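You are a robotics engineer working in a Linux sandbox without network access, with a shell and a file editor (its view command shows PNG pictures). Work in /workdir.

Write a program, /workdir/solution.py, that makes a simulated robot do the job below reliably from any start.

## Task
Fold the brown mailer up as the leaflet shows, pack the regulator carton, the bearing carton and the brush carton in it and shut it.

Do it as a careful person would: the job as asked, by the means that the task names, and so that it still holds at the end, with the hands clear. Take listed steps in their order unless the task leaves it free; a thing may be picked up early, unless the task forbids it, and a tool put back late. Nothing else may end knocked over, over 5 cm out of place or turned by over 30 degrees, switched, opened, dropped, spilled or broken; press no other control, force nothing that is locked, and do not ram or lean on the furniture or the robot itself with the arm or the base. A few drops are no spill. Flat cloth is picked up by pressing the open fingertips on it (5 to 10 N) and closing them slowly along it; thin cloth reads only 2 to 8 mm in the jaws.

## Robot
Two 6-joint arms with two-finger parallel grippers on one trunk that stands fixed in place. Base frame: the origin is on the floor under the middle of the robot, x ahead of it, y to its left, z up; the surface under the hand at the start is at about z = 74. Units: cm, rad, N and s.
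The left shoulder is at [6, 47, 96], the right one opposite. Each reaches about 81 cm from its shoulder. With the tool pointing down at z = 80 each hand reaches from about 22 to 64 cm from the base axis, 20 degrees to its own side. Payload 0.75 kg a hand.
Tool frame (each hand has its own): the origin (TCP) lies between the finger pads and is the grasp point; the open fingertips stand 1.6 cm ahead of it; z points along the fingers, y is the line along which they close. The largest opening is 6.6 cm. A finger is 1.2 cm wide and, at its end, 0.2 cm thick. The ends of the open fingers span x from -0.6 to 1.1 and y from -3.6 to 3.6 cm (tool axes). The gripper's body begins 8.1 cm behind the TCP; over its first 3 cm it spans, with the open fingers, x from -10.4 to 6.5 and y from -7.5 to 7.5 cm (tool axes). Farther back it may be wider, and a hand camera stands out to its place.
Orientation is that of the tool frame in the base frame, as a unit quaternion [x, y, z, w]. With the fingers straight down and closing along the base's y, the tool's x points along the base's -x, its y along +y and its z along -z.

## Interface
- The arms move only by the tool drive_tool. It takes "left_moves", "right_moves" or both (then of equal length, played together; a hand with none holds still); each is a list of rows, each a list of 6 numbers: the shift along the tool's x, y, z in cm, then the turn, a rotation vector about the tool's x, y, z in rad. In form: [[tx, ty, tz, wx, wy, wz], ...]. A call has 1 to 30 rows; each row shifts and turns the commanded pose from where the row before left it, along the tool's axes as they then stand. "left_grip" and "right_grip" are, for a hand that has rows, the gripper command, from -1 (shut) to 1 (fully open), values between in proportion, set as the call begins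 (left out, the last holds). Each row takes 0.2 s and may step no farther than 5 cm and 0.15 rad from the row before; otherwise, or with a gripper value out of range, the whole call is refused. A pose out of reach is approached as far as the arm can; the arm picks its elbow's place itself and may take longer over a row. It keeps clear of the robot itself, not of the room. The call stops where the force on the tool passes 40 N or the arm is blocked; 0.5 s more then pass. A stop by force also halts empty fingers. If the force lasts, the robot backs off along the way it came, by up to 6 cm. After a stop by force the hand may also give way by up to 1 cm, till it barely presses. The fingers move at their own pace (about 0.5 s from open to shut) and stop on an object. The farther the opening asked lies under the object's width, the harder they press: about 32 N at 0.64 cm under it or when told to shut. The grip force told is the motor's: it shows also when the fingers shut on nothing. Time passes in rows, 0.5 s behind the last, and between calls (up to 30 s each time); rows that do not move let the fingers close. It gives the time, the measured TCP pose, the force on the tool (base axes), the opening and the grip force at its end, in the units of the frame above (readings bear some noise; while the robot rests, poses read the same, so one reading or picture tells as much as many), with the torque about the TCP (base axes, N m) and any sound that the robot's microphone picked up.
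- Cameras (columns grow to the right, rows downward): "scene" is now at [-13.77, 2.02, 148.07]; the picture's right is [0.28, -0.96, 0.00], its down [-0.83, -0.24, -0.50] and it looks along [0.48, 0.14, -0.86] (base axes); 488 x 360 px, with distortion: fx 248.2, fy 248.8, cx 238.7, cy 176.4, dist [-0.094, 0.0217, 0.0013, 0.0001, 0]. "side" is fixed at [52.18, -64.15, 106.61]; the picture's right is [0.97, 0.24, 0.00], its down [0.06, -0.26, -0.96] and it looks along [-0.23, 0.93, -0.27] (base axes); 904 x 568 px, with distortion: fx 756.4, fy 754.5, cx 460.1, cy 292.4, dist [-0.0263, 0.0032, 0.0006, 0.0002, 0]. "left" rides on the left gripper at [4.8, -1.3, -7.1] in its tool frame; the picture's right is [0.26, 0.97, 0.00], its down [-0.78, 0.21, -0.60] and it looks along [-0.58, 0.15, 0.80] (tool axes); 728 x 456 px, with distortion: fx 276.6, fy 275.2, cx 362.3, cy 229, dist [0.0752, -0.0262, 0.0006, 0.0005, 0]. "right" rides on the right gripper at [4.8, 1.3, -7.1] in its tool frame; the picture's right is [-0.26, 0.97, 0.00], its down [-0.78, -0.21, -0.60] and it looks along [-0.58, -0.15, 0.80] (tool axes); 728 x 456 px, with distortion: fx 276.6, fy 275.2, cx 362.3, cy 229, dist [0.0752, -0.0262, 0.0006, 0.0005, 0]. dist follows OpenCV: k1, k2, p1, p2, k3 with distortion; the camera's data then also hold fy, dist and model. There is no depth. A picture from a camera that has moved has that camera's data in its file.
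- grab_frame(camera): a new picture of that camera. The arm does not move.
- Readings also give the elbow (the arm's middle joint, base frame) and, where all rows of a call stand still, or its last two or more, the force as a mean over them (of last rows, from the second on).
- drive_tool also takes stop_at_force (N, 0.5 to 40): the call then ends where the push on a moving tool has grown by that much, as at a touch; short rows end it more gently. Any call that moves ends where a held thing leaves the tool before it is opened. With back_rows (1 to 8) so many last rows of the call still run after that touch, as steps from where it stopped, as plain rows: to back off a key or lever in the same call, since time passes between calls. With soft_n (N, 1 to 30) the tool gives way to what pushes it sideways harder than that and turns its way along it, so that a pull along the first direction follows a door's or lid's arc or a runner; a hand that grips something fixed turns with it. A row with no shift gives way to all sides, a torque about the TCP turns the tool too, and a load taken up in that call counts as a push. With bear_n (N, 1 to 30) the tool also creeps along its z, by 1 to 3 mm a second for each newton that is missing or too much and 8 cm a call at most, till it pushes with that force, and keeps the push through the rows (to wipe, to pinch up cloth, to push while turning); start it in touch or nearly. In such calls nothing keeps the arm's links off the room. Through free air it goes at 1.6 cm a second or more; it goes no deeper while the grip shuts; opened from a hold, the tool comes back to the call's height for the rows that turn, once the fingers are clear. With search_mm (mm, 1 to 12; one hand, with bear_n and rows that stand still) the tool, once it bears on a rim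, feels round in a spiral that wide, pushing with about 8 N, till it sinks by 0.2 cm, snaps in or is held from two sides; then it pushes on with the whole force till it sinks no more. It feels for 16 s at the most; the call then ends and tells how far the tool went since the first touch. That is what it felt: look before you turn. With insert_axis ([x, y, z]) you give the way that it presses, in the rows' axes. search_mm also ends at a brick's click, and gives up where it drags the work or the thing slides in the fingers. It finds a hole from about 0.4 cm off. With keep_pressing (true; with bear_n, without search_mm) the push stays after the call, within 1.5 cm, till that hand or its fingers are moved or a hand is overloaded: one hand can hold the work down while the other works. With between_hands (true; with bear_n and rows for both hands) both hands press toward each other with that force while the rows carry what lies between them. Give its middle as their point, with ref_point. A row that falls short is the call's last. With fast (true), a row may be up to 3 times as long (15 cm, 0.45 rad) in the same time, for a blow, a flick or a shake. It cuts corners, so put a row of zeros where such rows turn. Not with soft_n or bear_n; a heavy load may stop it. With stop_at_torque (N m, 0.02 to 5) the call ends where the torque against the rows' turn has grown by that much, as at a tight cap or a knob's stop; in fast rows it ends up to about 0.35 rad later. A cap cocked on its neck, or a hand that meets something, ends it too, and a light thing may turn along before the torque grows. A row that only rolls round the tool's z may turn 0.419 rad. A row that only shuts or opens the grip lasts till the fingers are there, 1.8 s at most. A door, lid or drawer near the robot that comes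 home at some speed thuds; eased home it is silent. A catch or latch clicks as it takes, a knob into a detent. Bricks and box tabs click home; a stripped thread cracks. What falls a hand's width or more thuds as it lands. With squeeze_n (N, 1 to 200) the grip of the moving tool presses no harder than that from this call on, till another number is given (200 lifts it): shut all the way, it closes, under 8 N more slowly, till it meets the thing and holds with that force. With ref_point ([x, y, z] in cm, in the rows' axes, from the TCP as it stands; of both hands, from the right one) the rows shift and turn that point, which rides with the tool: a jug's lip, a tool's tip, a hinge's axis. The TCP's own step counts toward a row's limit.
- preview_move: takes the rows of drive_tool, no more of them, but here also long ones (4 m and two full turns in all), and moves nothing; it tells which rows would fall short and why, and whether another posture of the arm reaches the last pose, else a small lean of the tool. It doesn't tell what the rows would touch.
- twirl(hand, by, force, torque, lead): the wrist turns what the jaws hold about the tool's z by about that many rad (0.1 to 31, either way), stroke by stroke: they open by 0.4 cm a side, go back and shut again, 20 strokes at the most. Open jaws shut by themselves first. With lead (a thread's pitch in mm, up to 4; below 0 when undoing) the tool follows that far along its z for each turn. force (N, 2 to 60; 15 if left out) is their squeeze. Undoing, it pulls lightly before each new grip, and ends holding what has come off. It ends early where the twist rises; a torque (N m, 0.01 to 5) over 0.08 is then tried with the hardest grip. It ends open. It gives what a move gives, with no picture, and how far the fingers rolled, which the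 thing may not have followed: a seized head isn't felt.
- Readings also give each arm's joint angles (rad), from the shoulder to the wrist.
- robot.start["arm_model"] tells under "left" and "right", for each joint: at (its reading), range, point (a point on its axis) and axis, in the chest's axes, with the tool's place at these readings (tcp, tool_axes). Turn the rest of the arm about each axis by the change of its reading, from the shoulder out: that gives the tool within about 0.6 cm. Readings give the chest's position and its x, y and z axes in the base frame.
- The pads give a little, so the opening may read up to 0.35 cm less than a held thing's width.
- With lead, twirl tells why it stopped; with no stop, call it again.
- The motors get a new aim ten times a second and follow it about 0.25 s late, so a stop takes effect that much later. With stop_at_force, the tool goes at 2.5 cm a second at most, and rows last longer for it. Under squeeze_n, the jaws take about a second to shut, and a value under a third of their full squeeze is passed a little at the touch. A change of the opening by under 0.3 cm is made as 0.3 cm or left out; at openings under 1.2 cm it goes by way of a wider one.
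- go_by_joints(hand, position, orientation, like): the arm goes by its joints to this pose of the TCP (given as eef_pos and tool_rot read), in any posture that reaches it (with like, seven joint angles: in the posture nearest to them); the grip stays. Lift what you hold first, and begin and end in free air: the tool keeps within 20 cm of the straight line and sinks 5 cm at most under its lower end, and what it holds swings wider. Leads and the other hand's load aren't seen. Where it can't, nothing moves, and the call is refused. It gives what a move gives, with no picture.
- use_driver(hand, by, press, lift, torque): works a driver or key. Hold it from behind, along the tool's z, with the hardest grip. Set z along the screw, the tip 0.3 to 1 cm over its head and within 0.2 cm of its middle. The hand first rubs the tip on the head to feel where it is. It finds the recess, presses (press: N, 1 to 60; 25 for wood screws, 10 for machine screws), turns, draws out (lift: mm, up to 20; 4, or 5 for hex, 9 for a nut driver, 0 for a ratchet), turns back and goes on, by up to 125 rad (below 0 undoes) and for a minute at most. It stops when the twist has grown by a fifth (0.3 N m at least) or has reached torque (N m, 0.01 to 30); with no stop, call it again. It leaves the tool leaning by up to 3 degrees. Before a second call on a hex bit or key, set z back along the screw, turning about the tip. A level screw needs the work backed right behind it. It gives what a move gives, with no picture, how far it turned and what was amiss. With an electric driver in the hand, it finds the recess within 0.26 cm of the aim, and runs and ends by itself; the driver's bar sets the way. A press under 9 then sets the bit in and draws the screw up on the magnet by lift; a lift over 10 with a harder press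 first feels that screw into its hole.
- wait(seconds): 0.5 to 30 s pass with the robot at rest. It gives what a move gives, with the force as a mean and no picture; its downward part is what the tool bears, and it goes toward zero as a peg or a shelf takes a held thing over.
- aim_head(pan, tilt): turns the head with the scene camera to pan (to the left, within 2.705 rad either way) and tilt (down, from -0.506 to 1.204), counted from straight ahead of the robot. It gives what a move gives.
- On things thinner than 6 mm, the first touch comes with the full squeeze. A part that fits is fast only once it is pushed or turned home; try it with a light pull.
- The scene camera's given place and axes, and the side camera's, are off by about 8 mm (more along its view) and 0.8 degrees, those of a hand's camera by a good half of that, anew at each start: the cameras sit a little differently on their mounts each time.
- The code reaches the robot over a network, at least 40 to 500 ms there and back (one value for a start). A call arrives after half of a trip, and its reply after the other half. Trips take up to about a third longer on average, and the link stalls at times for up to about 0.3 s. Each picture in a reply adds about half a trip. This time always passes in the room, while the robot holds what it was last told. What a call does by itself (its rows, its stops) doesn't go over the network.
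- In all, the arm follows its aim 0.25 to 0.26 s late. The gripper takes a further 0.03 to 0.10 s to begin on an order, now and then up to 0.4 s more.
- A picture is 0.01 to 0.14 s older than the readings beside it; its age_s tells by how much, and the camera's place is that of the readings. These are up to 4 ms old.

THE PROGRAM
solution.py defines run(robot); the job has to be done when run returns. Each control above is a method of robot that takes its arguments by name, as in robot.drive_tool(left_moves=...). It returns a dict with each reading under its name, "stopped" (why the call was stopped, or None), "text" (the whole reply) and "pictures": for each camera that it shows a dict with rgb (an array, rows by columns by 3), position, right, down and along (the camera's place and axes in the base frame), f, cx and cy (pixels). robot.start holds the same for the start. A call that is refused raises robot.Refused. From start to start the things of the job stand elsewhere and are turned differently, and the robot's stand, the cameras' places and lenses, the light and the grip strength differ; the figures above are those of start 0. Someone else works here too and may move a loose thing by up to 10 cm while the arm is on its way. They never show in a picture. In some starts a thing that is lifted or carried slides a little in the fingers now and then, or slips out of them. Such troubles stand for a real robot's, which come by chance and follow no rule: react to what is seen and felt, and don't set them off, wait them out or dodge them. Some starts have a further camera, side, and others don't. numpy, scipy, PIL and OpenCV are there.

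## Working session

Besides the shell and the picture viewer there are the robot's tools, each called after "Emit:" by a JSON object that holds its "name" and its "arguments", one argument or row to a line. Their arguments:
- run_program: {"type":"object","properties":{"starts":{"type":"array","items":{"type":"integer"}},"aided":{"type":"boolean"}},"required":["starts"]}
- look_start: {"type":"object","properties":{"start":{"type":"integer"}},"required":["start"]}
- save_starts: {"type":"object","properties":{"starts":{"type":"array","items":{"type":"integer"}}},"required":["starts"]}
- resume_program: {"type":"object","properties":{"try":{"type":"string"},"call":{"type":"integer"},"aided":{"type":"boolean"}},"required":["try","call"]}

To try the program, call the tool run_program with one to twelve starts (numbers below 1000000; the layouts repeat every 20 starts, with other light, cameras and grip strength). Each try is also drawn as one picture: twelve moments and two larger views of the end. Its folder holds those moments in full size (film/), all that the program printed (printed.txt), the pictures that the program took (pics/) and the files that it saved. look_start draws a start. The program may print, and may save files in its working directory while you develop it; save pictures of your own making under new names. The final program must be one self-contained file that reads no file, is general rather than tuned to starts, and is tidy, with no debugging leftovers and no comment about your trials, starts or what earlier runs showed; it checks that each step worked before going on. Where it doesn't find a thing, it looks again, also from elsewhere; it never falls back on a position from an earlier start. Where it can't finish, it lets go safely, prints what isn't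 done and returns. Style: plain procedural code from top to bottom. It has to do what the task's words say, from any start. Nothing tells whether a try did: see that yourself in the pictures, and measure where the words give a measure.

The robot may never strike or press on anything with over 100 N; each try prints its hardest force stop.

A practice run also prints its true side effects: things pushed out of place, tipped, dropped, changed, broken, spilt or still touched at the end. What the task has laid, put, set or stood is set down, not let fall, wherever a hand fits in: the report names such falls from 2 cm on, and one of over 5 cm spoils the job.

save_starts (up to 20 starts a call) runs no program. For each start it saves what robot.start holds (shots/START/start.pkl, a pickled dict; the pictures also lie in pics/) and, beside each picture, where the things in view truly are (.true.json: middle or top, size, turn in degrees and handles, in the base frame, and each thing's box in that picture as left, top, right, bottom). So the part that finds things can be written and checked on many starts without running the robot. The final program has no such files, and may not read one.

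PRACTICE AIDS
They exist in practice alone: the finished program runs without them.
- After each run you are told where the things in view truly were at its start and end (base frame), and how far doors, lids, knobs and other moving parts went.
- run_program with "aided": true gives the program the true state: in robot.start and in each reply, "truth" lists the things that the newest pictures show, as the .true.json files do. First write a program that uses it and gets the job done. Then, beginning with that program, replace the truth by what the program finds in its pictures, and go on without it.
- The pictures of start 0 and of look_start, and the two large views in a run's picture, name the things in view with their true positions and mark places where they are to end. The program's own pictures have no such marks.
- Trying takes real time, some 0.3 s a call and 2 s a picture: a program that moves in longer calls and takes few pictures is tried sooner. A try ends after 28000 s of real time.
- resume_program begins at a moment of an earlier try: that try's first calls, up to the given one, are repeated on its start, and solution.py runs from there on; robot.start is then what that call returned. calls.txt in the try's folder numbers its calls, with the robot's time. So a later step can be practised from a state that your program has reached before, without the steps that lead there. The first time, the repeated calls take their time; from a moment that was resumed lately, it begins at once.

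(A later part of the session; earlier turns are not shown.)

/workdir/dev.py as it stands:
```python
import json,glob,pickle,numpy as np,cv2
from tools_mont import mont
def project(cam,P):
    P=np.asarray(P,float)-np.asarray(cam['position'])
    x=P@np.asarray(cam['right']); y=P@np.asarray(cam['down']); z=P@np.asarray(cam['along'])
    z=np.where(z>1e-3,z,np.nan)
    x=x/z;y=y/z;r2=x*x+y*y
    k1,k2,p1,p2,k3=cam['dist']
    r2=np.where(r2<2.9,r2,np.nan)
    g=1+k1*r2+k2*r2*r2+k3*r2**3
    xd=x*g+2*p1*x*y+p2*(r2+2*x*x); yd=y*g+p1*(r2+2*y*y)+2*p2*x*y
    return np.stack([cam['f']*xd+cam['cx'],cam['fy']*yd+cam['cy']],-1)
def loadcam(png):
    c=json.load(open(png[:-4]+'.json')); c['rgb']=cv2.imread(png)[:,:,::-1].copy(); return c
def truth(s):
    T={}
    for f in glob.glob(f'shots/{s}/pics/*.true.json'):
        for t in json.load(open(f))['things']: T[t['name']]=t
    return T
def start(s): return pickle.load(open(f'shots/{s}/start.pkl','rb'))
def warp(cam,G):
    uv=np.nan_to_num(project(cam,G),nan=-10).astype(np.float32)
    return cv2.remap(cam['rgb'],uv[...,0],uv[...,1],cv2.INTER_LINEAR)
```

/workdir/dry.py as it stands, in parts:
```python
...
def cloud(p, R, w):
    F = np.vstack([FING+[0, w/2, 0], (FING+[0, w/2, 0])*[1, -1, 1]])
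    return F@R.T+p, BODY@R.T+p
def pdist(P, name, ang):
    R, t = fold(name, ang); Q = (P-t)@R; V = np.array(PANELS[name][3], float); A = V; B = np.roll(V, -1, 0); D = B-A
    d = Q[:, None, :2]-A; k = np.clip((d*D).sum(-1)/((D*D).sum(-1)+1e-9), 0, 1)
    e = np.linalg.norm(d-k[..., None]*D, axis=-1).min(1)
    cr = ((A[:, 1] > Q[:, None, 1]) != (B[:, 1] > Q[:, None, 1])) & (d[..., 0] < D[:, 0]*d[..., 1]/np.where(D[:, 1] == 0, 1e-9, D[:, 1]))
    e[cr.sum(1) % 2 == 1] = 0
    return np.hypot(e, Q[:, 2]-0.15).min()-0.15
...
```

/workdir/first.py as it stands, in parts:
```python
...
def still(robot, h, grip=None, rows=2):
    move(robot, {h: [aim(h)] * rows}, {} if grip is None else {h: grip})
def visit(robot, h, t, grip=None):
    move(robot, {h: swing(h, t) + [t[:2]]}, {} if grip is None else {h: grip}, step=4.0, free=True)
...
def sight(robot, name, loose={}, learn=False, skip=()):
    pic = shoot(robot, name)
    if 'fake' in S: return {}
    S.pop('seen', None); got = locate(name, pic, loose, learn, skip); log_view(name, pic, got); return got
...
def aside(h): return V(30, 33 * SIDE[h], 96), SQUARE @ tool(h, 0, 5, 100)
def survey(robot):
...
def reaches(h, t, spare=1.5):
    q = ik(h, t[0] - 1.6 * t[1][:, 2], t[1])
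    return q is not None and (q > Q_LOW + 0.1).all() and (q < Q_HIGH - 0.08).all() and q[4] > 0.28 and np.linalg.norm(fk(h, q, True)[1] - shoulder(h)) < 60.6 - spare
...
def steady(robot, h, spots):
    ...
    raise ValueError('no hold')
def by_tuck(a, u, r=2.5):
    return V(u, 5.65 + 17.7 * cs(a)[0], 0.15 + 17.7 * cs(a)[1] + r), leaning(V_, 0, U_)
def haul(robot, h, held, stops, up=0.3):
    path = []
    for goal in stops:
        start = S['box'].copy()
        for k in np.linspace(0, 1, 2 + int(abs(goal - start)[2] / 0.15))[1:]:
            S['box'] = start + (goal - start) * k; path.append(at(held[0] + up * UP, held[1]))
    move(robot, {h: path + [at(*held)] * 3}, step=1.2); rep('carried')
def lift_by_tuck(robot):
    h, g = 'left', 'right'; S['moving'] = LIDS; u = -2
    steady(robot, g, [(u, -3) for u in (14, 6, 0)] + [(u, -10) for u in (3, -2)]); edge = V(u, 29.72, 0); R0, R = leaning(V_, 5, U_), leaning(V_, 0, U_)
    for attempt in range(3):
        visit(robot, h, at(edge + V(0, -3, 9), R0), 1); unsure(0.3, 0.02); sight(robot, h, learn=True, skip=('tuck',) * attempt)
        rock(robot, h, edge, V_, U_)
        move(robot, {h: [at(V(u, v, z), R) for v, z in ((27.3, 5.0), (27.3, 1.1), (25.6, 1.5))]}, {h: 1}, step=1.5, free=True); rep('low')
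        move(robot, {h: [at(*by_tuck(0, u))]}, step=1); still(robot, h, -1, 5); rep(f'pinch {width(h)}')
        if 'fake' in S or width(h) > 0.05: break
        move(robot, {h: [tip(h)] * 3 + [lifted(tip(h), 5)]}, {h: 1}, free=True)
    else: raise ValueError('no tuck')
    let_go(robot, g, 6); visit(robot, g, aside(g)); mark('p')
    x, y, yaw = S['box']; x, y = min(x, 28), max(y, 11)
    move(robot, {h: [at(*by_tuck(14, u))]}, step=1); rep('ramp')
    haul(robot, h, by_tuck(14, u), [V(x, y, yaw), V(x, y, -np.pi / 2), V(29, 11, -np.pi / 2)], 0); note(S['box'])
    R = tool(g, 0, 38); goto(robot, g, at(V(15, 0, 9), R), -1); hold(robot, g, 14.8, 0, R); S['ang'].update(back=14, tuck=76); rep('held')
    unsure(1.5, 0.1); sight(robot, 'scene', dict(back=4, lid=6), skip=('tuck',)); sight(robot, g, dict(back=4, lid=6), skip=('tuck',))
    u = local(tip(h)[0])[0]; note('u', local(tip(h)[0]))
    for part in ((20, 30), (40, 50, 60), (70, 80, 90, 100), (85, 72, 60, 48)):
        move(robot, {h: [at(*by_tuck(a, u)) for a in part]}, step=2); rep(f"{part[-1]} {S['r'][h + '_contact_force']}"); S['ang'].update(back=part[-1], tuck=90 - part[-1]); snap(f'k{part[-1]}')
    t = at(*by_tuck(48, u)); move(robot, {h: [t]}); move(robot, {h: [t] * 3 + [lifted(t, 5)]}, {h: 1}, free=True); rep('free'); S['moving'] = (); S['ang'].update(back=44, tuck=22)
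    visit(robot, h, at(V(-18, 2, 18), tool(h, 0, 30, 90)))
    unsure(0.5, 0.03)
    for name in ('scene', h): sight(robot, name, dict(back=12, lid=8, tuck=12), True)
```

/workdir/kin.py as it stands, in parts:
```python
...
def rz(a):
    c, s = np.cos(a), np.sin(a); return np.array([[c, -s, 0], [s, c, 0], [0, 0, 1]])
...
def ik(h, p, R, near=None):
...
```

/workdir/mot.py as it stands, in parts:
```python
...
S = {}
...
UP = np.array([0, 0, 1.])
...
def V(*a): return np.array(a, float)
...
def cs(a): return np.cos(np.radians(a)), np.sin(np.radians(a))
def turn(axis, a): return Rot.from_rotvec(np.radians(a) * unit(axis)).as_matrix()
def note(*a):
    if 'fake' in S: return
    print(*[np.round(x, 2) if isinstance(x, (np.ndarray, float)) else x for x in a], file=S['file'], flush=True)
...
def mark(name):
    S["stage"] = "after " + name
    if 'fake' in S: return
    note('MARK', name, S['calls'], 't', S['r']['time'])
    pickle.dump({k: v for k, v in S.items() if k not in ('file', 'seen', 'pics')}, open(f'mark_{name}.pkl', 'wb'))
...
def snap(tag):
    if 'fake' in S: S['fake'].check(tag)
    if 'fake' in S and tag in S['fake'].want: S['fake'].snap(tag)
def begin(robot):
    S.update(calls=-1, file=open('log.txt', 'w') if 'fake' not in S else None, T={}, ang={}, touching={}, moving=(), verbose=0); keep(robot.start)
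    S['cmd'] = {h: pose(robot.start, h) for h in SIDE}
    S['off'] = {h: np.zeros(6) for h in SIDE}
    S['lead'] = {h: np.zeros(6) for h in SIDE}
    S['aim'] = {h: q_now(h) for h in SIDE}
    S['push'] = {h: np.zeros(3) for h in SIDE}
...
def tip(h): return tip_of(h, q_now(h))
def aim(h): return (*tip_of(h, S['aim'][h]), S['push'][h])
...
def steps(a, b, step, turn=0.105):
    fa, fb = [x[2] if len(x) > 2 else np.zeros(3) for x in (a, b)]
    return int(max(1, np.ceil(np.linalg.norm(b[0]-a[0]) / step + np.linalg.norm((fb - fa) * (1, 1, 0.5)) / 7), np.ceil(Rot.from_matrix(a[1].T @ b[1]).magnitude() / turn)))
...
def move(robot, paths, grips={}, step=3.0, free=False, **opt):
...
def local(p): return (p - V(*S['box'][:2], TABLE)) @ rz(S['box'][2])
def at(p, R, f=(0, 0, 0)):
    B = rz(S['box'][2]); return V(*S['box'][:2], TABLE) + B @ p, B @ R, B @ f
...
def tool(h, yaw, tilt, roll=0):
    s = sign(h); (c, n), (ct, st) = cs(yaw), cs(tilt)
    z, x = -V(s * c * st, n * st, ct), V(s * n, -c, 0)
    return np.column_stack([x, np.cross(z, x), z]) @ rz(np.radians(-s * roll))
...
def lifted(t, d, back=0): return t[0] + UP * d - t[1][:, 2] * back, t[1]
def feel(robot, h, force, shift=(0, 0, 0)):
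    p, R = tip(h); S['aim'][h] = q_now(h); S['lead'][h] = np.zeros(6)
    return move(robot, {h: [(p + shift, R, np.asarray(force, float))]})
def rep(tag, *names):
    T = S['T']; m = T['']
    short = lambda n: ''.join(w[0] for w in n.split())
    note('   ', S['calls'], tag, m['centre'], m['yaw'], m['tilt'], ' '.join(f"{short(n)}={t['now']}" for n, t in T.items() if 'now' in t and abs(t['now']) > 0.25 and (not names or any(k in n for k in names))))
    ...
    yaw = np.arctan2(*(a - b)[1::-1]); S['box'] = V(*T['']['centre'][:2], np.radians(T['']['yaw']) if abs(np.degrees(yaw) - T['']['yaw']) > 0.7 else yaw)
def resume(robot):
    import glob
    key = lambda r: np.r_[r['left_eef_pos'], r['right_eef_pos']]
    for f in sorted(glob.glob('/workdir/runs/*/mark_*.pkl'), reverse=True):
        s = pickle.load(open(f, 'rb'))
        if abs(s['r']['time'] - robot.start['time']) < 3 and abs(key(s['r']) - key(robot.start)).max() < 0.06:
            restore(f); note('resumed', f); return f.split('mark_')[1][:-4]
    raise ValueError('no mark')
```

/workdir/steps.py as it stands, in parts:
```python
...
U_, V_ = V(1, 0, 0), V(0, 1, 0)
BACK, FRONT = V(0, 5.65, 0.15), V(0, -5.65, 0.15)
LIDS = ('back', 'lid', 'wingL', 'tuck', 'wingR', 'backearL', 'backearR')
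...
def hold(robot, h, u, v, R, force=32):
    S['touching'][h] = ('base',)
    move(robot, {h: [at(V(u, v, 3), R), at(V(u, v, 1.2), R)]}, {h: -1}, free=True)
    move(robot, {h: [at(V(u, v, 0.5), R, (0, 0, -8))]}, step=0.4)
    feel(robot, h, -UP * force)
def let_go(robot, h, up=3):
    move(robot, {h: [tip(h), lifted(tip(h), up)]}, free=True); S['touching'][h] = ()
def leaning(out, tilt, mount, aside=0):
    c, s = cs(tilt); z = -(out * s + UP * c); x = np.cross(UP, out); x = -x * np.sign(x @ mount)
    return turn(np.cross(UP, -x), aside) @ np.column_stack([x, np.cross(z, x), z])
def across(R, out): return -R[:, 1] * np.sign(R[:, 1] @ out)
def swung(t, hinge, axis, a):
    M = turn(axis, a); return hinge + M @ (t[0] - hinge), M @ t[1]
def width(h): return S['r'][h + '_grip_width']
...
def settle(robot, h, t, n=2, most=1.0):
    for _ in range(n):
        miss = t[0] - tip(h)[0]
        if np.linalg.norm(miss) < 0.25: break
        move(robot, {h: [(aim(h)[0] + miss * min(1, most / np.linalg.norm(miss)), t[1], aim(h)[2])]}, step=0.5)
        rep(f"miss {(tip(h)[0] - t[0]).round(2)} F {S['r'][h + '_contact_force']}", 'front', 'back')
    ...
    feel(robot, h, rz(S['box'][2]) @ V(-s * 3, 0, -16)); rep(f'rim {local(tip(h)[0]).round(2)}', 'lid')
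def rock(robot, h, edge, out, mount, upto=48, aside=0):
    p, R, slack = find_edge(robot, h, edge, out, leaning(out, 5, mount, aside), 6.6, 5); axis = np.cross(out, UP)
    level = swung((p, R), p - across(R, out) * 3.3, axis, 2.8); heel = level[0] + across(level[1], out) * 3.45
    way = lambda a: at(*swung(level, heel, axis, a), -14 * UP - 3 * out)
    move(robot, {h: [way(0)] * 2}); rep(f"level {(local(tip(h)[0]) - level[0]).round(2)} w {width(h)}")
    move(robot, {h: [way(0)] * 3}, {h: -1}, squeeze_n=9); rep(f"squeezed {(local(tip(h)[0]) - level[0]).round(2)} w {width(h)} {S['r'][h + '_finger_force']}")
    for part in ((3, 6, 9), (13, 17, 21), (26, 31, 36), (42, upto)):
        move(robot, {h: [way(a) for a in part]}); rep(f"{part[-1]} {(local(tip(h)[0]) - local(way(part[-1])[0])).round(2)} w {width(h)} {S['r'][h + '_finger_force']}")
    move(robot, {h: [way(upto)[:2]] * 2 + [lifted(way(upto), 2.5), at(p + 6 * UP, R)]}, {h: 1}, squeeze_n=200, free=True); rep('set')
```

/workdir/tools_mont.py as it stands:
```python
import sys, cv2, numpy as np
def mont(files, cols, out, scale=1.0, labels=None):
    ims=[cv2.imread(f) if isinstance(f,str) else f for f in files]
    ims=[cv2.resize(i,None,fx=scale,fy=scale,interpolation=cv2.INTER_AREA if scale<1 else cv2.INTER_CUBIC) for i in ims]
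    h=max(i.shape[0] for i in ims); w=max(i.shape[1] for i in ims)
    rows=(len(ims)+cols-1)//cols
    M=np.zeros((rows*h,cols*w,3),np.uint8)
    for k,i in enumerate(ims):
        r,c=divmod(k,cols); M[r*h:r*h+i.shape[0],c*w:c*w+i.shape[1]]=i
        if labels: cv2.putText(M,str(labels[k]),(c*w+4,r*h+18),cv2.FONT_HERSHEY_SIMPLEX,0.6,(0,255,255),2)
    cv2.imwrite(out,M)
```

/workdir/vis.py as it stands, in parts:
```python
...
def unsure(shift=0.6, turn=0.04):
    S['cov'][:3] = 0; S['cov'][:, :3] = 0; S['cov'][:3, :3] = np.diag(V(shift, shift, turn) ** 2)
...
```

```bash
cd /workdir; cat runs/036_start10/log.txt | cut -c1-200 | head -64
```

```text
  edge 0.73 -0.17 z 0.48 0.44 load 7.5 3.8
    12 12 load 0 [35.5, 1.3, 74.2] -93.0 0 rbe=0.3 rlw=0.6
    13 25 load 0 [35.5, 1.3, 74.2] -93.0 0 rbe=0.3 rlw=0.6
    14 36 load 0 [35.5, 1.3, 74.2] -93.0 0 rbe=0.3 rlw=0.6
    15 set [35.5, 1.3, 74.2] -93.0 0 rbe=0.3 rlw=0.6
    18 40 [35.5, 1.4, 74.2] -93.0 0 rbe=0.3 llw=29.6 rlw=0.6
    19 70 [35.5, 1.4, 74.2] -93.0 0 rbe=0.3 llw=67.8 rlw=0.6
    20 set [35.5, 1.4, 74.2] -93.0 0 rbe=0.3 llw=31.4 rlw=0.6
25 r aim [ 2.03 -1.11  0.04] err [-0.   -0.06 -0.06] F [-3.  2. 12.] w 0.0 right hand out of reach, approached as far as the arm can: row 2 (row 2: the arm would meet the robot's body; 
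    26 in [35.5, 1.4, 74.1] -93.0 0 rbe=0.3 llw=31.4 rlw=0.6
    27 pinch [35.5, 1.3, 74.1] -93.0 0 bw=1.6 rbe=0.3 llw=40.9 l=-1.2 rlw=0.6
    28 50 [35.4, 1.4, 74.2] -93.0 0 bw=47.6 rbe=0.3 llw=7.2 l=4.4 rlw=0.6
    29 100 [35.5, 1.3, 74.1] -93.0 0 bw=93.7 rbe=0.3 llw=-12.4 l=4.4 rlw=0.6
    31 free [35.6, 1.2, 74.1] -94.0 0 bw=37.8 row=0.5 rfe=0.5 rbe=0.3 llw=5.6 l=-2.0 rlw=0.6
MARK b 31 t 59.4
    37 pinch [35.6, 1.2, 74.1] -94.0 0 bw=41.8 row=0.5 rfe=0.5 rbe=0.3 llw=5.6 l=0.3 rlw=0.6
    41 carried [38.2, 6.9, 74.3] -90.0 1 bw=39.7 row=0.5 rfe=0.5 rbe=0.3 llw=5.6 l=0.4 tf=1.3 rlw=0.6
MARK c 46 t 105.0
    52 152 [38.3, 6.9, 74.1] -90.0 0 bw=139.1 rfe=1.4 rbe=-5.1 lbe=-4.7 rwt=1.4 llw=5.6 l=2.0 tf=1.2 rlw=-1.1
    54 14 139 [-4.7  0.1  4.8] F [9.6, -2.5, 5.5] [38.3, 6.9, 74.1] -90.0 0 bw=144.3 rfe=1.4 rbe=-16.2 lbe=-16.2
    55 22 141 [-4.8 -0.1  4.6] F [12.5, -2.2, 11.7] [38.2, 6.9, 74.1] -90.0 0 bw=146.3 rfe=1.4 rbe=-19.7 lbe=-19.7
    56 28 144 [-4.8 -0.3  4.4] F [16.9, -5.5, 13.4] [38.2, 6.9, 74.2] -90.0 0 bw=148.4 rfe=1.4 rbe=-25.0 lbe=-25.0
    57 31 146 [-5.  -0.6  4.2] F [16.6, -3.6, 17.2] [38.1, 6.9, 74.1] -90.0 0 bw=150.4 rfe=1.4 rbe=-30.4 lbe=-30.4
    58 31 148 [-5.1 -0.7  4. ] F [15.8, -4.8, 17.1] [38.1, 6.9, 74.1] -90.0 0 bw=151.8 rfe=1.4 rbe=-36.8 lbe=-36.8
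    59 31 150 [-5.2 -0.9  3.8] F [16.1, -5.7, 15.6] [38.1, 6.9, 74.1] -90.0 0 bw=154.1 rfe=1.4 rbe=-45.1 lbe=-45.1
    60 top [38.1, 6.9, 74.1] -90.0 0 bw=154.2 rfe=1.4 rbe=-45.7 lbe=-45.7 rwt=1.6 llw=5.6 l=2.0 tf=1.2 rlw=-1.1
    62 free [38.1, 6.9, 74.1] -90.0 0 bw=89.5 rfe=1.4 rbe=-25.9 lbe=-25.9 rwt=1.6 llw=5.6 l=2.0 tf=0.6 rlw=-1.0
MARK d 62 t 141.9
  edge 0.99 -0.07 z -0.12 -0.07 load 8.0 4.1
    72 12 load 11 [38.4, 6.8, 74.2] -91.0 0 fw=7.6 bw=89.2 rfe=1.3 rbe=-25.9 lbe=-25.9 rwt=1.6 llw=5.6 l=1.4 tf=0.6 rlw=-1.0
    73 25 load 10 [38.6, 6.8, 74.2] -92.0 0 fw=19.2 bw=89.2 rfe=1.3 rbe=-25.9 lbe=-25.9 rwt=1.6 llw=5.6 l=1.4 tf=0.6 rlw=-1.0
    74 36 load 8 [38.6, 6.8, 74.2] -92.0 0 fw=31.0 bw=89.2 rfe=1.3 rbe=-25.9 lbe=-25.9 rwt=1.6 llw=5.6 l=1.4 tf=0.6 rlw=-1.0
    75 set [38.6, 6.8, 74.2] -92.0 0 fw=10.4 bw=89.2 rfe=1.3 rbe=-25.9 lbe=-25.9 rwt=1.6 llw=5.6 l=1.4 tf=0.6 rlw=-1.0
    78 40 [38.6, 6.8, 74.5] -92.0 2 fw=36.1 bw=89.1 row=2.0 rfe=1.3 rbe=-25.9 lbe=-25.9 rwt=1.6 llw=5.6 l=1.4 tf=0.6 rlw=-1.0
    79 110 [38.7, 6.8, 74.1] -92.0 0 fw=94.9 bw=89.1 rfe=-1.1 rbe=-25.9 lbe=-25.9 rwt=1.6 llw=5.6 l=1.4 tf=0.6 rlw=-1.0
    80 free [38.7, 6.8, 74.1] -92.0 0 fw=45.6 bw=89.0 rfe=-1.1 rbe=-25.9 lbe=-25.9 rwt=1.6 llw=5.6 l=1.4 tf=0.6 rlw=-1.0
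    82 150 [38.7, 6.8, 74.1] -92.0 0 fw=134.7 bw=89.0 rfe=-1.1 rbe=-25.9 lbe=-25.9 rwt=1.6 llw=5.6 l=1.3 tf=0.6 rlw=-1.0
    84 14 141 [ 4.  -0.7  4.1] F [-2.9, -5.8, 3.7] [38.7, 6.8, 74.1] -92.0 0 fw=141.2 bw=89.0 rfe=-9.4 rbe=-25.9 lfe=-9.3 lbe=-25.9
    85 22 143 [ 4.  -0.7  4. ] F [-6.7, -5.9, 7.2] [38.7, 6.8, 74.1] -92.0 0 fw=142.5 bw=89.0 rfe=-11.4 rbe=-25.9 lfe=-11.4 lbe=-25.9
    86 28 144 [ 3.9 -0.4  3.8] F [-11.9, -7.3, 12.3] [38.7, 6.8, 74.1] -92.0 0 fw=145.0 bw=89.0 rfe=-15.6 rbe=-25.9 lfe=-15.6 lbe=-25.9
    86 top [38.7, 6.8, 74.1] -92.0 0 fw=145.0 bw=89.0 rfe=-15.6 rbe=-25.9 lfe=-15.6 lbe=-25.9 rwt=1.6 llw=5.6 l=1.3 tf=0.6 rlw=-1.0
    87 free [38.7, 6.8, 74.1] -92.0 0 fw=81.7 bw=89.0 rfe=-5.9 rbe=-25.9 lfe=-5.9 lbe=-25.9 rwt=1.6 llw=5.6 l=1.3 tf=0.6 rlw=-1.0
MARK f 87 t 191.8
    92 30 [38.7, 6.8, 74.1] -92.0 0 bw=89.1 rbe=-25.9 lbe=28.7
    93 90 [38.7, 6.8, 74.1] -92.0 0 bw=89.1 rbe=-25.9 lbe=82.8
    94 135 [38.7, 6.8, 74.1] -92.0 0 bw=77.2 rbe=-25.9 lbe=128.6
    95 160 [38.7, 6.8, 74.1] -92.0 0 bw=77.2 rbe=-25.9 lbe=159.3
    96 free [38.7, 6.8, 74.1] -92.0 0 bw=77.2 rbe=-25.9 lbe=80.8
    99 30 [38.7, 6.8, 74.1] -92.0 0 fw=84.5 rfe=-5.9 lfe=12.1
    100 90 [38.7, 6.8, 74.1] -92.0 0 fw=89.8 rfe=-5.9 lfe=76.5
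    101 135 [38.7, 6.8, 74.1] -92.0 0 fw=71.7 rfe=-5.9 lfe=136.8
    102 160 [38.7, 6.8, 74.1] -92.0 0 fw=66.1 rfe=-5.9 lfe=170.8
    103 free [38.7, 6.8, 74.1] -92.0 0 fw=66.1 rfe=-5.9 lfe=87.7
MARK e2 103 t 230.0
    108 held 0.21 [38.5, 6.8, 74.3] -91.0 1 fw=87.3 bw=78.3 row=0.5 rfe=-5.8 rbe=-25.6 lfe=87.7 lbe=80.8 rwt=1.7 llw=5.6 l=1.1 tf=0.6 rlw=-0.9
    109 pressed [38.5, 6.8, 74.1] -91.0 0 fw=87.7 bw=78.3 rfe=-5.8 rbe=-25.6 lfe=87.7 lbe=80.7 rwt=1.7 llw=5.6 l=1.1 tf=0.6 rlw=-0.9
MARK e3 110 t 246.7
    113 30 [38.5, 6.8, 74.2] -91.0 0 bw=88.6 rbe=17.3 lbe=80.7
    114 90 [38.5, 6.8, 74.2] -91.0 0 bw=90.1 rbe=79.0 lbe=80.7
    115 135 [38.5, 6.8, 74.2] -91.0 0 bw=71.7 rbe=129.9 lbe=80.7
    116 160 [38.5, 6.8, 74.2] -91.0 0 bw=63.4 rbe=156.3 lbe=80.7
    117 free [38.5, 6.8, 74.2] -91.0 0 bw=63.4 rbe=79.0 lbe=80.7
    120 30 [38.5, 6.8, 74.2] -91.0 0 fw=88.4 rfe=17.9 lfe=87.7
    121 90 [38.5, 6.8, 74.2] -91.0 0 fw=88.5 rfe=88.0 lfe=87.7
```

```bash
cd /workdir
cat > tmp/s1.py <<'E'
import sys; sys.path.insert(0,'/workdir')
from first import *
from dry import cloud,pdist
for X in (29,31,33):
  S['box']=V(X,11,-np.pi/2); g='right'; out=[]
  for u in (5,6.5):
   for v in (-3.5,-2,0):
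    for yaw in (-30,-15,0,15):
     for tilt in (30,38,46,54):
      for roll in (60,90,120,150,180):
        t=at(V(u,v,0.3),tool(g,yaw,tilt,roll))
        if not reaches(g,t,2): continue
        F,B=cloud(t[0]-1.6*t[1][:,2],t[1],0); A=np.vstack([F,B])[::3]
        beam=np.hypot(np.maximum(A[:,0]-17.7,0),np.maximum(A[:,2]-83.3,0)).min(); tab=B[:,2].min()-74
        if beam<1.5 or tab<1.5: continue
        P=(A-V(X,11,74))@rz(-np.pi/2); c=min(pdist(P,n,dict(back=a,lid=8)) for a in (85,105) for n in ('back','backearR','lid','wingR'))
        out.append((round(min(beam-1,c,tab),1),u,v,yaw,tilt,roll,round(beam,1),round(c,1),round(tab,1),round(ik(g,t[0]-1.6*t[1][:,2],t[1])[4],2)))
  print(X); [print(*o) for o in sorted(out,reverse=True)[:6]]
E
python tmp/s1.py
```

```text
29
-0.0 6.5 -2 0 30 150 1.5 -0.0 4.5 0.39
-0.0 5 -2 0 30 150 1.5 -0.0 4.5 0.41
-0.1 6.5 0 15 46 120 5.3 -0.1 1.9 0.61
-0.1 6.5 0 15 46 90 5.2 -0.1 2.3 0.61
-0.1 6.5 0 15 46 60 5.4 -0.1 1.9 0.61
-0.1 6.5 0 15 38 150 2.5 -0.1 2.8 0.57
31
-0.0 6.5 -2 0 30 150 2.1 -0.0 4.5 0.42
0.0 6.5 -2 -15 30 150 2.0 0.0 4.5 0.29
-0.0 6.5 -3.5 0 38 90 2.3 -0.0 3.9 0.32
-0.0 6.5 -3.5 0 30 90 2.3 -0.0 5.4 0.39
-0.0 5 -2 0 30 150 2.1 -0.0 4.5 0.45
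0.0 5 -2 -15 30 150 2.0 0.0 4.5 0.32
33
-0.0 6.5 -2 0 30 150 3.2 -0.0 4.5 0.46
0.0 6.5 -2 -15 30 150 3.0 0.0 4.5 0.32
-0.0 6.5 -3.5 0 38 90 4.3 -0.0 3.9 0.36
-0.0 6.5 -3.5 0 30 90 4.3 -0.0 5.4 0.43
-0.0 5 -2 0 30 150 3.2 -0.0 4.5 0.49
0.0 5 -2 -15 30 150 3.0 0.0 4.5 0.35
```

```bash
cd /workdir; sed -i 's/for a in (85,105)/for a in (70,88)/; s/for X in (29,31,33)/for X in (31,33)/; s/for u in (5,6.5)/for u in (6.5,7.5)/; s/for yaw in (-30,-15,0,15)/for yaw in (-25,-15,-8,0,8)/; s/(60,90,120,150,180)/(70,90,110,130,150)/' tmp/s1.py; python tmp/s1.py
```

```text
31
1.3 7.5 -3.5 0 46 90 2.3 1.3 2.3 0.41
1.3 6.5 -3.5 0 46 90 2.3 1.3 2.3 0.4
1.2 7.5 -3.5 0 38 90 2.3 1.2 3.9 0.32
1.2 7.5 -3.5 0 30 90 2.3 1.2 5.4 0.38
1.2 6.5 -2 -15 30 110 2.2 1.3 5.1 0.29
1.2 6.5 -3.5 0 38 90 2.3 1.2 3.9 0.32
33
2.0 7.5 -3.5 -8 30 110 3.0 2.0 5.1 0.33
1.9 7.5 -3.5 0 46 110 3.6 2.2 1.9 0.42
1.9 7.5 -3.5 -8 46 90 2.9 2.3 2.3 0.34
1.9 7.5 -3.5 -8 46 70 2.9 1.9 1.9 0.34
1.9 6.5 -3.5 0 46 110 3.6 1.9 1.9 0.41
1.9 6.5 -3.5 -8 46 90 2.9 2.2 2.3 0.32
```

```bash
cd /workdir; python - <<'E'
s=open('/workdir/steps.py').read()
a=s.index("def rock(")
s=s[:a]+'''def rock(robot, h, edge, out, mount, upto=48, aside=0):
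    R = leaning(out, 2.4, mount, aside); axis = np.cross(out, UP); p = edge + 0.5 * out + across(R, out) * 3.3
    move(robot, {h: [at(p + z * UP, R) for z in (3, 1.0, 1.0)]}, {h: 1}, free=True); settle(robot, h, at(p + UP, R), 2)
    shift = local(aim(h)[0]) - p - UP; p = p + shift * (1, 1, 0)
    move(robot, {h: [at(p + 0.1 * UP, R, -4 * UP)]}, step=0.45); feel(robot, h, -14 * UP)
    level = local(tip(h)[0]), R; heel = level[0] + across(R, out) * 3.45
    way = lambda a: at(*swung(level, heel, axis, a), -14 * UP - 2 * out)
    move(robot, {h: [aim(h)] * 3}, {h: -1}, squeeze_n=9); rep(f"squeezed {(level[0] - p + shift * (1, 1, 0)).round(2)} w {width(h)} {S['r'][h + '_finger_force']}")
    move(robot, {h: [way(a) for a in np.linspace(0, upto, 13)[1:]]}); gripped = width(h) > 5.2
    rep(f"{upto} {(local(tip(h)[0]) - local(way(upto)[0])).round(2)} w {width(h)} {S['r'][h + '_finger_force']}")
    move(robot, {h: [way(upto)[:2]] * 2 + [lifted(way(upto), 2.5), at(p + 6 * UP, R)]}, {h: 1}, squeeze_n=200, free=True); rep('set')
    return gripped
'''
s=s.replace("if np.linalg.norm(miss) < 0.25: break","if np.linalg.norm(miss) < 0.15: break")
open('/workdir/steps.py','w').write(s)
s=open('/workdir/first.py').read()
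a=s.index("def by_tuck("); b=s.index("def haul(")
s=s[:a]+'''def by_tuck(a, u, r=2.5, length=17.86):
    return V(u, 5.65 + length * cs(a)[0], 0.15 + length * cs(a)[1] + r), turn(V_, -18) @ leaning(V_, 0, U_)
def hinge(h, tag):
    if 'fake' not in S and 'tuck flap' in S['T']: note('   ', tag, 'tip', local(tip(h)[0]), 'hinge', local(V(*S['T']['tuck flap']['pivot'])), 'w', width(h), S['r'][h + '_finger_force'])
'''+s[b:]
a=s.index("def lift_by_tuck(")
s=s[:a]+'''def lift_by_tuck(robot):
    h, g = 'left', 'right'; S['moving'] = LIDS; u = 4.3
    steady(robot, g, [(u, -3) for u in (14, 6, 0)] + [(u, -10) for u in (3, -2)]); edge = V(-2, 29.72, 0); R = by_tuck(0, u)[1]
    for attempt in range(3):
        visit(robot, h, at(edge + V(0, -3, 9), leaning(V_, 5, U_)), 1); unsure(0.3, 0.02); sight(robot, h, learn=True, skip=('tuck',) * attempt)
        rock(robot, h, edge, V_, U_)
        move(robot, {h: [at(V(u, v, z), R) for v, z in ((27.3, 5.0), (27.3, 1.1), (25.6, 1.5))]}, {h: 1}, step=1.5, free=True); rep('low')
        move(robot, {h: [at(*by_tuck(0, u))]}, step=1); hinge(h, 'open'); still(robot, h, -1, 5); rep(f'pinch {width(h)}'); hinge(h, 'pinch')
        if 'fake' in S or width(h) > 0.05: break
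        move(robot, {h: [tip(h)] * 3 + [lifted(tip(h), 5)]}, {h: 1}, free=True)
    else: raise ValueError('no tuck')
    let_go(robot, g, 6); visit(robot, g, aside(g)); mark('p'); carry_by_tuck(robot)
def carry_by_tuck(robot):
    h, g = 'left', 'right'; u = 4.3
    x, y, yaw = S['box']; x, y = min(x, 28), max(y, 11)
    move(robot, {h: [at(*by_tuck(15, u))]}, step=1); rep('ramp'); hinge(h, 'ramp')
    haul(robot, h, by_tuck(15, u), [V(x, y, yaw), V(x, y, -np.pi / 2), V(29, 12, -np.pi / 2)], 0); note(S['box'])
    S['ang'].update(back=8, lid=6, tuck=76); unsure(1.5, 0.1); sight(robot, 'scene', dict(back=4, lid=6), skip=('tuck',))
    R = tool(g, 0, 38); visit(robot, g, at(V(19, 0, 9), R), 1); sight(robot, g, dict(back=4, lid=6), skip=('tuck',))
    hold(robot, g, 14.8, 0, R); rep('held'); hinge(h, 'held')
    u = local(tip(h)[0])[0]; a = 15
    while a < 95:
        p = local(tip(h)[0]) - 2.8 * UP - BACK; length = np.hypot(*p[1:]); a += 10
        move(robot, {h: [at(*by_tuck(a, u, 2.8, length), 4 * V(0, *cs(a)))]}, step=1.5); rep(f"{a} {length:.1f} {S['r'][h + '_contact_force']}"); hinge(h, ''); S['ang'].update(back=a, tuck=90 - a)
    snap('k95'); move(robot, {h: [at(*by_tuck(a, u, 2.8, length)) for a in (85, 72, 60, 48)]}, step=2)
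    t = aim(h); move(robot, {h: [t] * 3 + [lifted(t, 5)]}, {h: 1}, free=True); rep('free'); S['moving'] = (); S['ang'].update(back=40, lid=3, tuck=8)
    visit(robot, h, at(V(-18, 2, 18), tool(h, 0, 30, 90)))
    unsure(0.5, 0.03)
    for name in ('scene', h): sight(robot, name, dict(back=12, lid=8, tuck=12), True)
'''
open('/workdir/first.py','w').write(s)
s=open('/workdir/mot.py').read()
s=s.replace("def resume(robot):\n","def resume(robot):\n    if 'fake' in S: return\n")
open('/workdir/mot.py','w').write(s)
E
cat > solution.py <<'E'
import sys; sys.path.insert(0,'/workdir')
from first import *
def run(robot):
    if 'fake' in S: begin(robot); survey(robot)
    resume(robot)
    lift_by_tuck(robot); mark('k')
E
for s in 0 1 2 3 4 5 6 7 8 11 12 14 16 17 18 19; do (python dry.py $s 2>&1 | cut -c1-200 | grep -v snap | tail -5 | sed "s/^/$s: /" > tmp/dry$s.txt) & done; wait; cat tmp/dry?.txt tmp/dry1?.txt; nproc
```

```text
0: time 128 calls 63
1: time 134 calls 65
2: time 137 calls 65
3: time 126 calls 63
4: time 130 calls 64
5: time 133 calls 65
6:    call 39 None {'l:q5': 0.3}
6:    call 40 None {'l:q5': 0.4}
6:    call 41 None {'l:q5': 0.5}
6:    call 44 after p {'l:q5': 0.7}
6: time 139 calls 65
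7: time 137 calls 65
8: time 132 calls 63
11: time 133 calls 64
12: time 132 calls 64
14: time 133 calls 64
16: time 129 calls 63
17: time 130 calls 64
18: time 131 calls 64
19: time 131 calls 64
2
```

```bash
cd /workdir; python - <<'E'
s=open('/workdir/first.py').read()
s=s.replace("turn(V_, -18) @ leaning(V_, 0, U_)","leaning(V_, 0, U_)")
s=s.replace("x, y, yaw = S['box']; x, y = min(x, 28), max(y, 11)","x, y, yaw = S['box']")
s=s.replace("[V(x, y, yaw), V(x, y, -np.pi / 2), V(29, 12, -np.pi / 2)]","[V(28, 18, yaw), V(28, 18, -np.pi / 2)]")
open('/workdir/first.py','w').write(s)
E
for s in 0 3 6 7 14 19; do (python dry.py $s 2>&1 | cut -c1-200 | grep -v snap | tail -5 | sed "s/^/$s: /") ; done
```

```text
0: time 129 calls 63
3: time 128 calls 63
6: time 138 calls 65
7: time 136 calls 65
14: time 135 calls 64
19: time 133 calls 64
```

Emit:
{"name": "resume_program", "arguments": {
  "try": "runs/046_start6",
  "call": 27,
  "aided": true
}}

```text
start 6: the program ran to its end; ended at 171 s after 52 calls; force stops 0; side effects: mailer right side is still touched; picture: runs/048_start6/film.png
truly, at the start (base frame, cm): brown mailer middle [28.7, 21.4, 74.1], turned -6.0 degrees; regulator carton middle [42.4, -8.0, 75.0], turned -32.0 degrees; brown mailer inside top [28.7, 21.8, 74.3], turned -6.0 degrees; bearing carton middle [47.5, -0.1, 74.8], turned 67.0 degrees; brush carton middle [53.7, 6.3, 74.8], turned -97.0 degrees; mailer leaflet middle [64.5, 40.6, 87.3], turned -53.0 degrees; brown mailer right lid wing middle [40.7, 38.3, 74.1], turned to 0.0 degrees (shut 90.0, open 0.0); brown mailer right back ear middle [40.6, 29.2, 74.1], turned to 0.0 degrees (shut 90.0, open 0.0); brown mailer right front ear middle [38.7, 11.4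, 74.1], turned to -0.0 degrees (shut 90.0, open 0.0); brown mailer front wall middle [27.8, 12.4, 74.1], turned to 0.0 degrees (shut 90.0, open 0.0); brown mailer lid middle [30.5, 39.4, 74.1], turned to -0.0 degrees (shut 90.0, open 0.0); brown mailer tuck flap middle [31.4, 47.9, 74.1], turned to -0.0 degrees (shut 90.0, open 0.0); brown mailer back wall middle [29.6, 30.5, 74.1], turned to -0.0 degrees (shut 90.0, open 0.0); brown mailer right wall top middle [44.7, 19.8, 74.1], turned to 0.0 degrees (shut 90.0, open 0.0); brown mailer right outer wall middle [40.9, 20.2, 74.1], turned to -0.0 degrees (shut 90.0, open 0.0); brown mailer right inner wall middle [48.4, 19.4, 74.1], turned to 0.0 degrees (shut 90.0, open 0.0)
truly, at the end (base frame, cm): brown mailer middle [27.0, 18.0, 74.1], turned -90.0 degrees; regulator carton middle [42.4, -8.0, 75.0], turned -32.0 degrees; brown mailer inside top [27.4, 18.0, 74.3], turned -90.0 degrees; bearing carton middle [47.5, -0.1, 74.8], turned 67.0 degrees; brush carton middle [53.7, 6.3, 74.8], turned -97.0 degrees; brown mailer right wall top middle [27.1, 1.9, 74.1], turned to 1.2 degrees (shut 90.0, open 0.0); brown mailer right outer wall middle [27.1, 5.7, 74.1], turned to -0.1 degrees (shut 90.0, open 0.0); brown mailer right inner wall middle [27.2, -1.8, 74.2], turned to 0.2 degrees (shut 90.0, open 0.0); brown mailer right back ear middle [35.4, 7.1, 76.1], turned to 1.0 degrees (shut 90.0, open 0.0); brown mailer right front ear middle [18.1, 6.9, 74.3], turned to 1.4 degrees (shut 90.0, open 0.0); brown mailer right lid wing middle [42.9, 7.9, 81.2], turned to 0.4 degrees (shut 90.0, open 0.0); brown mailer back wall middle [35.5, 18.1, 76.1], turned to 34.5 degrees (shut 90.0, open 0.0); brown mailer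 front wall middle [17.9, 17.9, 74.2], turned to 1.2 degrees (shut 90.0, open 0.0); brown mailer left inner wall middle [26.8, 37.8, 74.2], turned to -0.0 degrees (shut 90.0, open 0.0); brown mailer left wall top middle [26.9, 34.1, 74.2], turned to -0.0 degrees (shut 90.0, open 0.0); brown mailer left back ear middle [35.3, 29.1, 76.0], turned to 0.0 degrees (shut 90.0, open 0.0)
truly, parts that move: brown mailer right lid wing turns from 90 (shut) to 0 (open) degrees: 0 at the start, 0 to 0.4 on the way, 0.4 at the end; brown mailer right back ear turns from 90 (shut) to 0 (open) degrees: 0 at the start, 0 to 1 on the way, 1 at the end; brown mailer right front ear turns from 90 (shut) to 0 (open) degrees: -0 at the start, -0 to 1.4 on the way, 1.4 at the end; brown mailer front wall turns from 90 (shut) to 0 (open) degrees: 0 at the start, 0 to 1.5 on the way, 1.2 at the end; brown mailer lid turns from 90 (shut) to 0 (open) degrees: -0 at the start, -0.2 to 11.2 on the way, 0.6 at the end; brown mailer tuck flap turns from 90 (shut) to 0 (open) degrees: -0 at the start, -2.3 to 89.2 on the way, 25.8 at the end; brown mailer back wall turns from 90 (shut) to 0 (open) degrees: -0 at the start, -0.3 to 86.2 on the way, 34.5 at the end; brown mailer right wall top turns from 90 (shut) to 0 (open) degrees: 0 at the start, 0 to 1.2 on the way, 1.2 at the end
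```

```bash
cd /workdir; cat $(ls -d runs/* | tail -1)/log.txt | cut -c1-200
```

```text
resumed /workdir/runs/046_start6/mark_v.pkl
steady 15 3 -10 90
  view 12 left {'points': 74.0, 'share': 0.57} [29.39 21.6  -5.97] err [0.69 0.2  0.03]
    37 squeezed [-0.1  -0.13  0.06] w 5.85 5.5 [28.7, 21.4, 74.2] -6.0 0 
    38 48 [ 0.02 -0.19 -0.27] w 3.48 0.0 [28.7, 21.4, 74.2] -6.0 0 tf=6.6
    39 set [28.7, 21.4, 74.2] -6.0 0 tf=6.6
    40 low [28.7, 21.4, 74.2] -6.0 0 tf=6.6
    open tip [ 4.18 23.71  2.54] hinge [-0.71 23.25  0.1 ] w 6.6 0.0
    42 pinch 0.0 [28.7, 21.4, 74.2] -6.0 0 tf=6.6
    pinch tip [ 4.16 23.67  2.56] hinge [-0.71 23.25  0.1 ] w 0.0 21.7
  view 13 left {'points': 33.0, 'share': 0.38} [29.33 21.65 -6.04] err [ 0.63  0.25 -0.04]
    47 miss [-0.11  0.03  0.06] F [2.9, 0.2, -3.0] [28.7, 21.4, 74.2] -6.0 0 
    50 squeezed [-0.28 -0.01  0.1 ] w 5.85 7.6 [28.7, 21.4, 74.2] -6.0 0 tf=4.4
    51 48 [ 0.06 -0.28 -0.14] w 5.73 8.5 [28.7, 21.4, 74.1] -6.0 0 tf=51.8
    52 set [28.7, 21.4, 74.2] -6.0 0 tf=21.1
    53 low [28.7, 21.4, 74.2] -6.0 0 tf=21.7
    open tip [ 4.25 25.21  2.87] hinge [-0.67 23.21  0.1 ] w 6.6 0.5
    55 pinch 0.18 [28.7, 21.4, 74.2] -6.0 0 tf=88.7 bw=-0.3
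    pinch tip [ 4.42 23.48  3.41] hinge [-0.67 23.21  0.1 ] w 0.18 32.2
MARK p 57 t 131.6
    58 ramp [28.6, 21.2, 74.8] -6.0 3 rlw=0.4 rbe=0.6 l=4.6 tf=78.2 bw=3.5 row=0.5 llw=-5.7
    ramp tip [ 4.35 22.91  7.37] hinge [-0.73 22.8   4.1 ] w 0.18 31.8
    60 carried [27.0, 18.0, 74.7] -89.0 3 rlw=0.4 rbe=0.6 l=5.1 tf=78.5 bw=3.8 rwt=0.3 row=1.0 llw=-1.3
[28.   18.   -1.57]
  view 14 scene {'points': 138.0, 'share': 0.53} [ 28.15  18.52 -90.25] err [ 1.15  0.52 -1.25]
  view 15 right {'points': 61.0, 'share': 0.35, 'back': 7.13, 'lid': 4.79} [ 28.13  18.6  -90.39] err [ 1.13  0.6  -0.39]
    66 held [27.1, 18.0, 74.4] -90.0 2 rlw=0.4 rbe=1.0 rfe=1.4 fw=1.2 l=6.2 tf=76.4 bw=7.1 rwt=0.7 row=1.5 llw=-1.3
    held tip [ 4.82 22.88  6.93] hinge [ 0.46 22.07  3.8 ] w 0.18 32.4
    67 25 17.7 [7.1, -7.8, -3.0] [27.0, 18.0, 74.4] -90.0 1 rlw=0.4 rbe=1.0 rfe=1.4 fw=1.2 l=10.5 tf=65.4 bw=14.2 rwt=1.0 row=1.3 llw=-1.3
     tip [ 4.86 21.99  9.79] hinge [ 0.46 21.17  6.6 ] w 0.18 32.4
    68 35 17.7 [7.8, -7.2, -0.9] [27.0, 18.0, 74.3] -90.0 1 rlw=0.4 rbe=1.0 rfe=1.4 fw=1.2 l=11.2 tf=55.6 bw=23.6 rwt=1.0 row=0.7 llw=-1.3
     tip [ 4.77 20.61 12.5 ] hinge [ 0.47 19.87  9.3 ] w 0.18 32.0
    69 45 17.7 [8.1, -7.6, -0.4] [27.0, 18.0, 74.2] -90.0 0 rlw=0.4 rbe=1.0 rfe=1.4 fw=1.2 l=11.2 tf=45.7 bw=34.0 rwt=1.1 llw=-1.3
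     tip [ 4.6  18.67 15.08] hinge [ 0.28 17.97 11.8 ] w 0.18 32.7
    70 55 17.8 [7.1, -7.5, -0.5] [27.0, 18.0, 74.2] -90.0 0 rlw=0.4 rbe=1.0 rfe=1.4 fw=1.2 l=11.2 tf=36.8 bw=44.0 rwt=1.1 llw=-1.3
     tip [ 4.61 16.38 17.2 ] hinge [ 0.3  15.77 13.9 ] w 0.18 31.7
    71 65 17.8 [6.6, -7.1, 1.0] [27.0, 18.0, 74.1] -90.0 0 rlw=0.4 rbe=1.0 rfe=1.4 fw=1.2 l=10.5 tf=28.0 bw=54.1 rwt=1.1 llw=-1.3
     tip [ 4.65 13.86 18.91] hinge [ 0.41 13.27 15.6 ] w 0.18 31.9
    72 75 17.9 [5.8, -6.7, 1.5] [27.0, 18.0, 74.1] -90.0 0 rlw=0.4 rbe=1.0 rfe=1.4 fw=1.2 l=9.4 tf=18.6 bw=65.1 rwt=1.1 llw=-1.3
     tip [ 4.67 10.93 20.23] hinge [ 0.43 10.37 17.  ] w 0.18 31.9
    73 85 18.1 [4.9, -5.1, 2.6] [27.0, 18.0, 74.1] -90.0 0 rlw=0.4 rbe=1.0 rfe=1.4 fw=1.2 l=9.3 tf=8.3 bw=75.6 rwt=1.1 llw=-1.3
     tip [ 4.73  7.78 21.01] hinge [ 0.46  7.17 17.7 ] w 0.18 31.4
    74 95 18.2 [4.3, -4.2, 4.9] [27.0, 18.0, 74.1] -90.0 0 rlw=0.4 rbe=1.0 rfe=1.4 fw=1.2 l=9.1 tf=-2.3 bw=86.2 rwt=1.2 llw=-1.3
     tip [ 4.76  4.57 21.23] hinge [ 0.48  3.97 17.9 ] w 0.18 32.2
    76 free [27.0, 18.0, 74.1] -90.0 0 rlw=0.4 rbe=1.0 rfe=1.4 fw=1.2 l=0.6 tf=25.8 bw=34.5 rwt=1.2 llw=-1.3
  view 16 scene {'points': 123.0, 'share': 0.41} [ 27.73  18.18 -89.59] err [0.73 0.18 0.41]
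  view 17 left {'points': 112.0, 'share': 0.44, 'back': 34.15, 'lid': 0.92, 'tuck': 25.56} [ 27.71  18.13 -89.46] err [0.71 0.13 0.54]
MARK k 79 t 170.3
```

```bash
cd /workdir
python - <<'E'
from dev import *
for s in range(20):
    T=truth(s); o=f"{s:2d} m({T['brown mailer']['centre'][0]:.0f},{T['brown mailer']['centre'][1]:.0f},{T['brown mailer']['yaw']:.0f})"
    for k in ('regulator','bearing','brush'):
        t=T.get(k+' carton')
        if t: x,y,_=t['centre']; o+=f"  {k[:3]}({x:.0f},{y:.0f},{t['yaw']%180:.0f}) L{np.hypot(x-6,y-47):.0f} R{np.hypot(x-6,y+47):.0f}"
    print(o)
E
cat tmp/top.py
```

```text
 0 m(29,14,-48)  reg(49,-6,87) L69 R59  bea(59,17,136) L61 R83  bru(58,5,36) L67 R73
 1 m(26,21,-35)  reg(51,1,94) L64 R66  bea(33,-9,9) L63 R47  bru(58,17,129) L60 R83
 2 m(39,21,-12)  reg(48,-7,156) L68 R58  bea(64,10,22) L69 R81  bru(57,2,73) L68 R70
 3 m(32,7,-48)  reg(38,-12,140) L67 R47  bea(56,-3,43) L70 R67  bru(65,10,118) L69 R82
 4 m(34,11,-37)  reg(58,-4,32) L73 R67  bea(66,16,69) L68 R87  bru(62,7,99) L69 R78
 5 m(26,22,-41)  reg(43,-6,65) L64 R55  bea(52,10,58) L58 R73  bru(60,5,2) L68 R75
 6 m(29,21,-6)  reg(42,-8,148) L66 R53  bea(48,-0,67) L63 R63  bru(54,6,83) L63 R72
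 7 m(36,25,-10)  reg(50,-8,60) L70 R58  bea(51,6,133) L61 R69  bru(61,6,168) L69 R76
 8 m(30,12,-27)  reg(43,-18,162) L75 R47  bea(54,15,50) L57 R78  bru(62,6,61) L70 R77
 9 m(28,-3,-62)  reg(34,-33,43) L85 R31  bea(44,-34,64) L89 R41  bru(53,-20,84) L81 R54
10 m(36,1,-93)  reg(37,-31,1) L84 R35  bea(63,-22,87) L89 R62  bru(48,-28,67) L86 R46
11 m(30,10,-29)  reg(44,-11,117) L70 R52  bea(57,-2,34) L71 R68  bru(56,11,124) L61 R76
12 m(30,14,-21)  reg(49,-6,109) L69 R59  bea(35,-5,22) L59 R51  bru(64,13,7) L67 R83
13 m(34,5,-72)  reg(31,-30,89) L81 R30  bea(47,-30,172) L87 R44  bru(51,-14,26) L76 R56
14 m(30,7,-29)  reg(44,-20,152) L77 R47  bea(59,10,98) L65 R78  bru(61,-8,136) L78 R67
15 m(31,3,-92)  reg(25,-30,90) L79 R25  bea(40,-29,142) L84 R39  bru(50,-17,179) L78 R53
16 m(29,14,-39)  reg(41,-14,127) L71 R48  bea(55,18,67) L58 R81  bru(60,-2,12) L73 R70
17 m(28,19,-67)  reg(49,-7,27) L69 R59  bea(65,18,125) L66 R88  bru(51,8,145) L60 R71
18 m(27,20,-73)  reg(45,-12,12) L71 R52  bea(50,6,122) L60 R69  bru(58,15,150) L61 R81
19 m(33,6,-35)  reg(66,-15,131) L86 R68  bea(50,-22,83) L82 R51  bru(58,-10,120) L77 R63
import sys; sys.path.insert(0,'/workdir')
from dev import *
from geo import *
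from kin import rz
ims=[]
k=3.6
for s in range(20):
    cam=loadcam(f'shots/{s}/pics/000_scene.png'); T=truth(s)
    xs=np.arange(80,5,-1/k); ys=np.arange(55,-40,-1/k)
    G=np.stack([*np.meshgrid(xs,ys,indexing='ij'),np.full((len(xs),len(ys)),74.)],-1)
    im=warp(cam,G)[:,:,::-1].copy()
    im=np.clip(im*1.3,0,255).astype(np.uint8)
    px=lambda P:np.c_[(55-P[:,1])*k,(80-P[:,0])*k].round().astype(np.int32)
    m=T['brown mailer']; B=rz(np.radians(m['yaw']))
    for n in PANELS: cv2.polylines(im,[px(corners(n,{})@B.T+m['centre'])],True,(0,255,255))
    for n,t in T.items():
        if 'mailer' in n or 'centre' not in t or 'size' not in t: continue
        a,b=t['size'][:2]; P=np.array([[a,b,0],[a,-b,0],[-a,-b,0],[-a,b,0]])/2
        cv2.polylines(im,[px(P@rz(np.radians(t['yaw'])).T+t['centre'])],True,(0,0,255) if 'carton' in n else (255,0,255))
    cv2.line(im,(0,int((80-17.7)*k)),(999,int((80-17.7)*k)),(255,255,255))
    for x in range(20,80,10):
        for y in range(-30,55,10): cv2.circle(im,(int((55-y)*k),int((80-x)*k)),2 if y==0 else 1,(255,255,255),-1)
    cv2.putText(im,str(s),(5,20),0,0.7,(0,0,255),2); ims.append(im)
cv2.imwrite('tmp/a.png',np.vstack([np.hstack(ims[i:i+5]) for i in range(0,20,5)]))
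```

```bash
cd /workdir; python tmp/top.py
```

```text
(no output)
```

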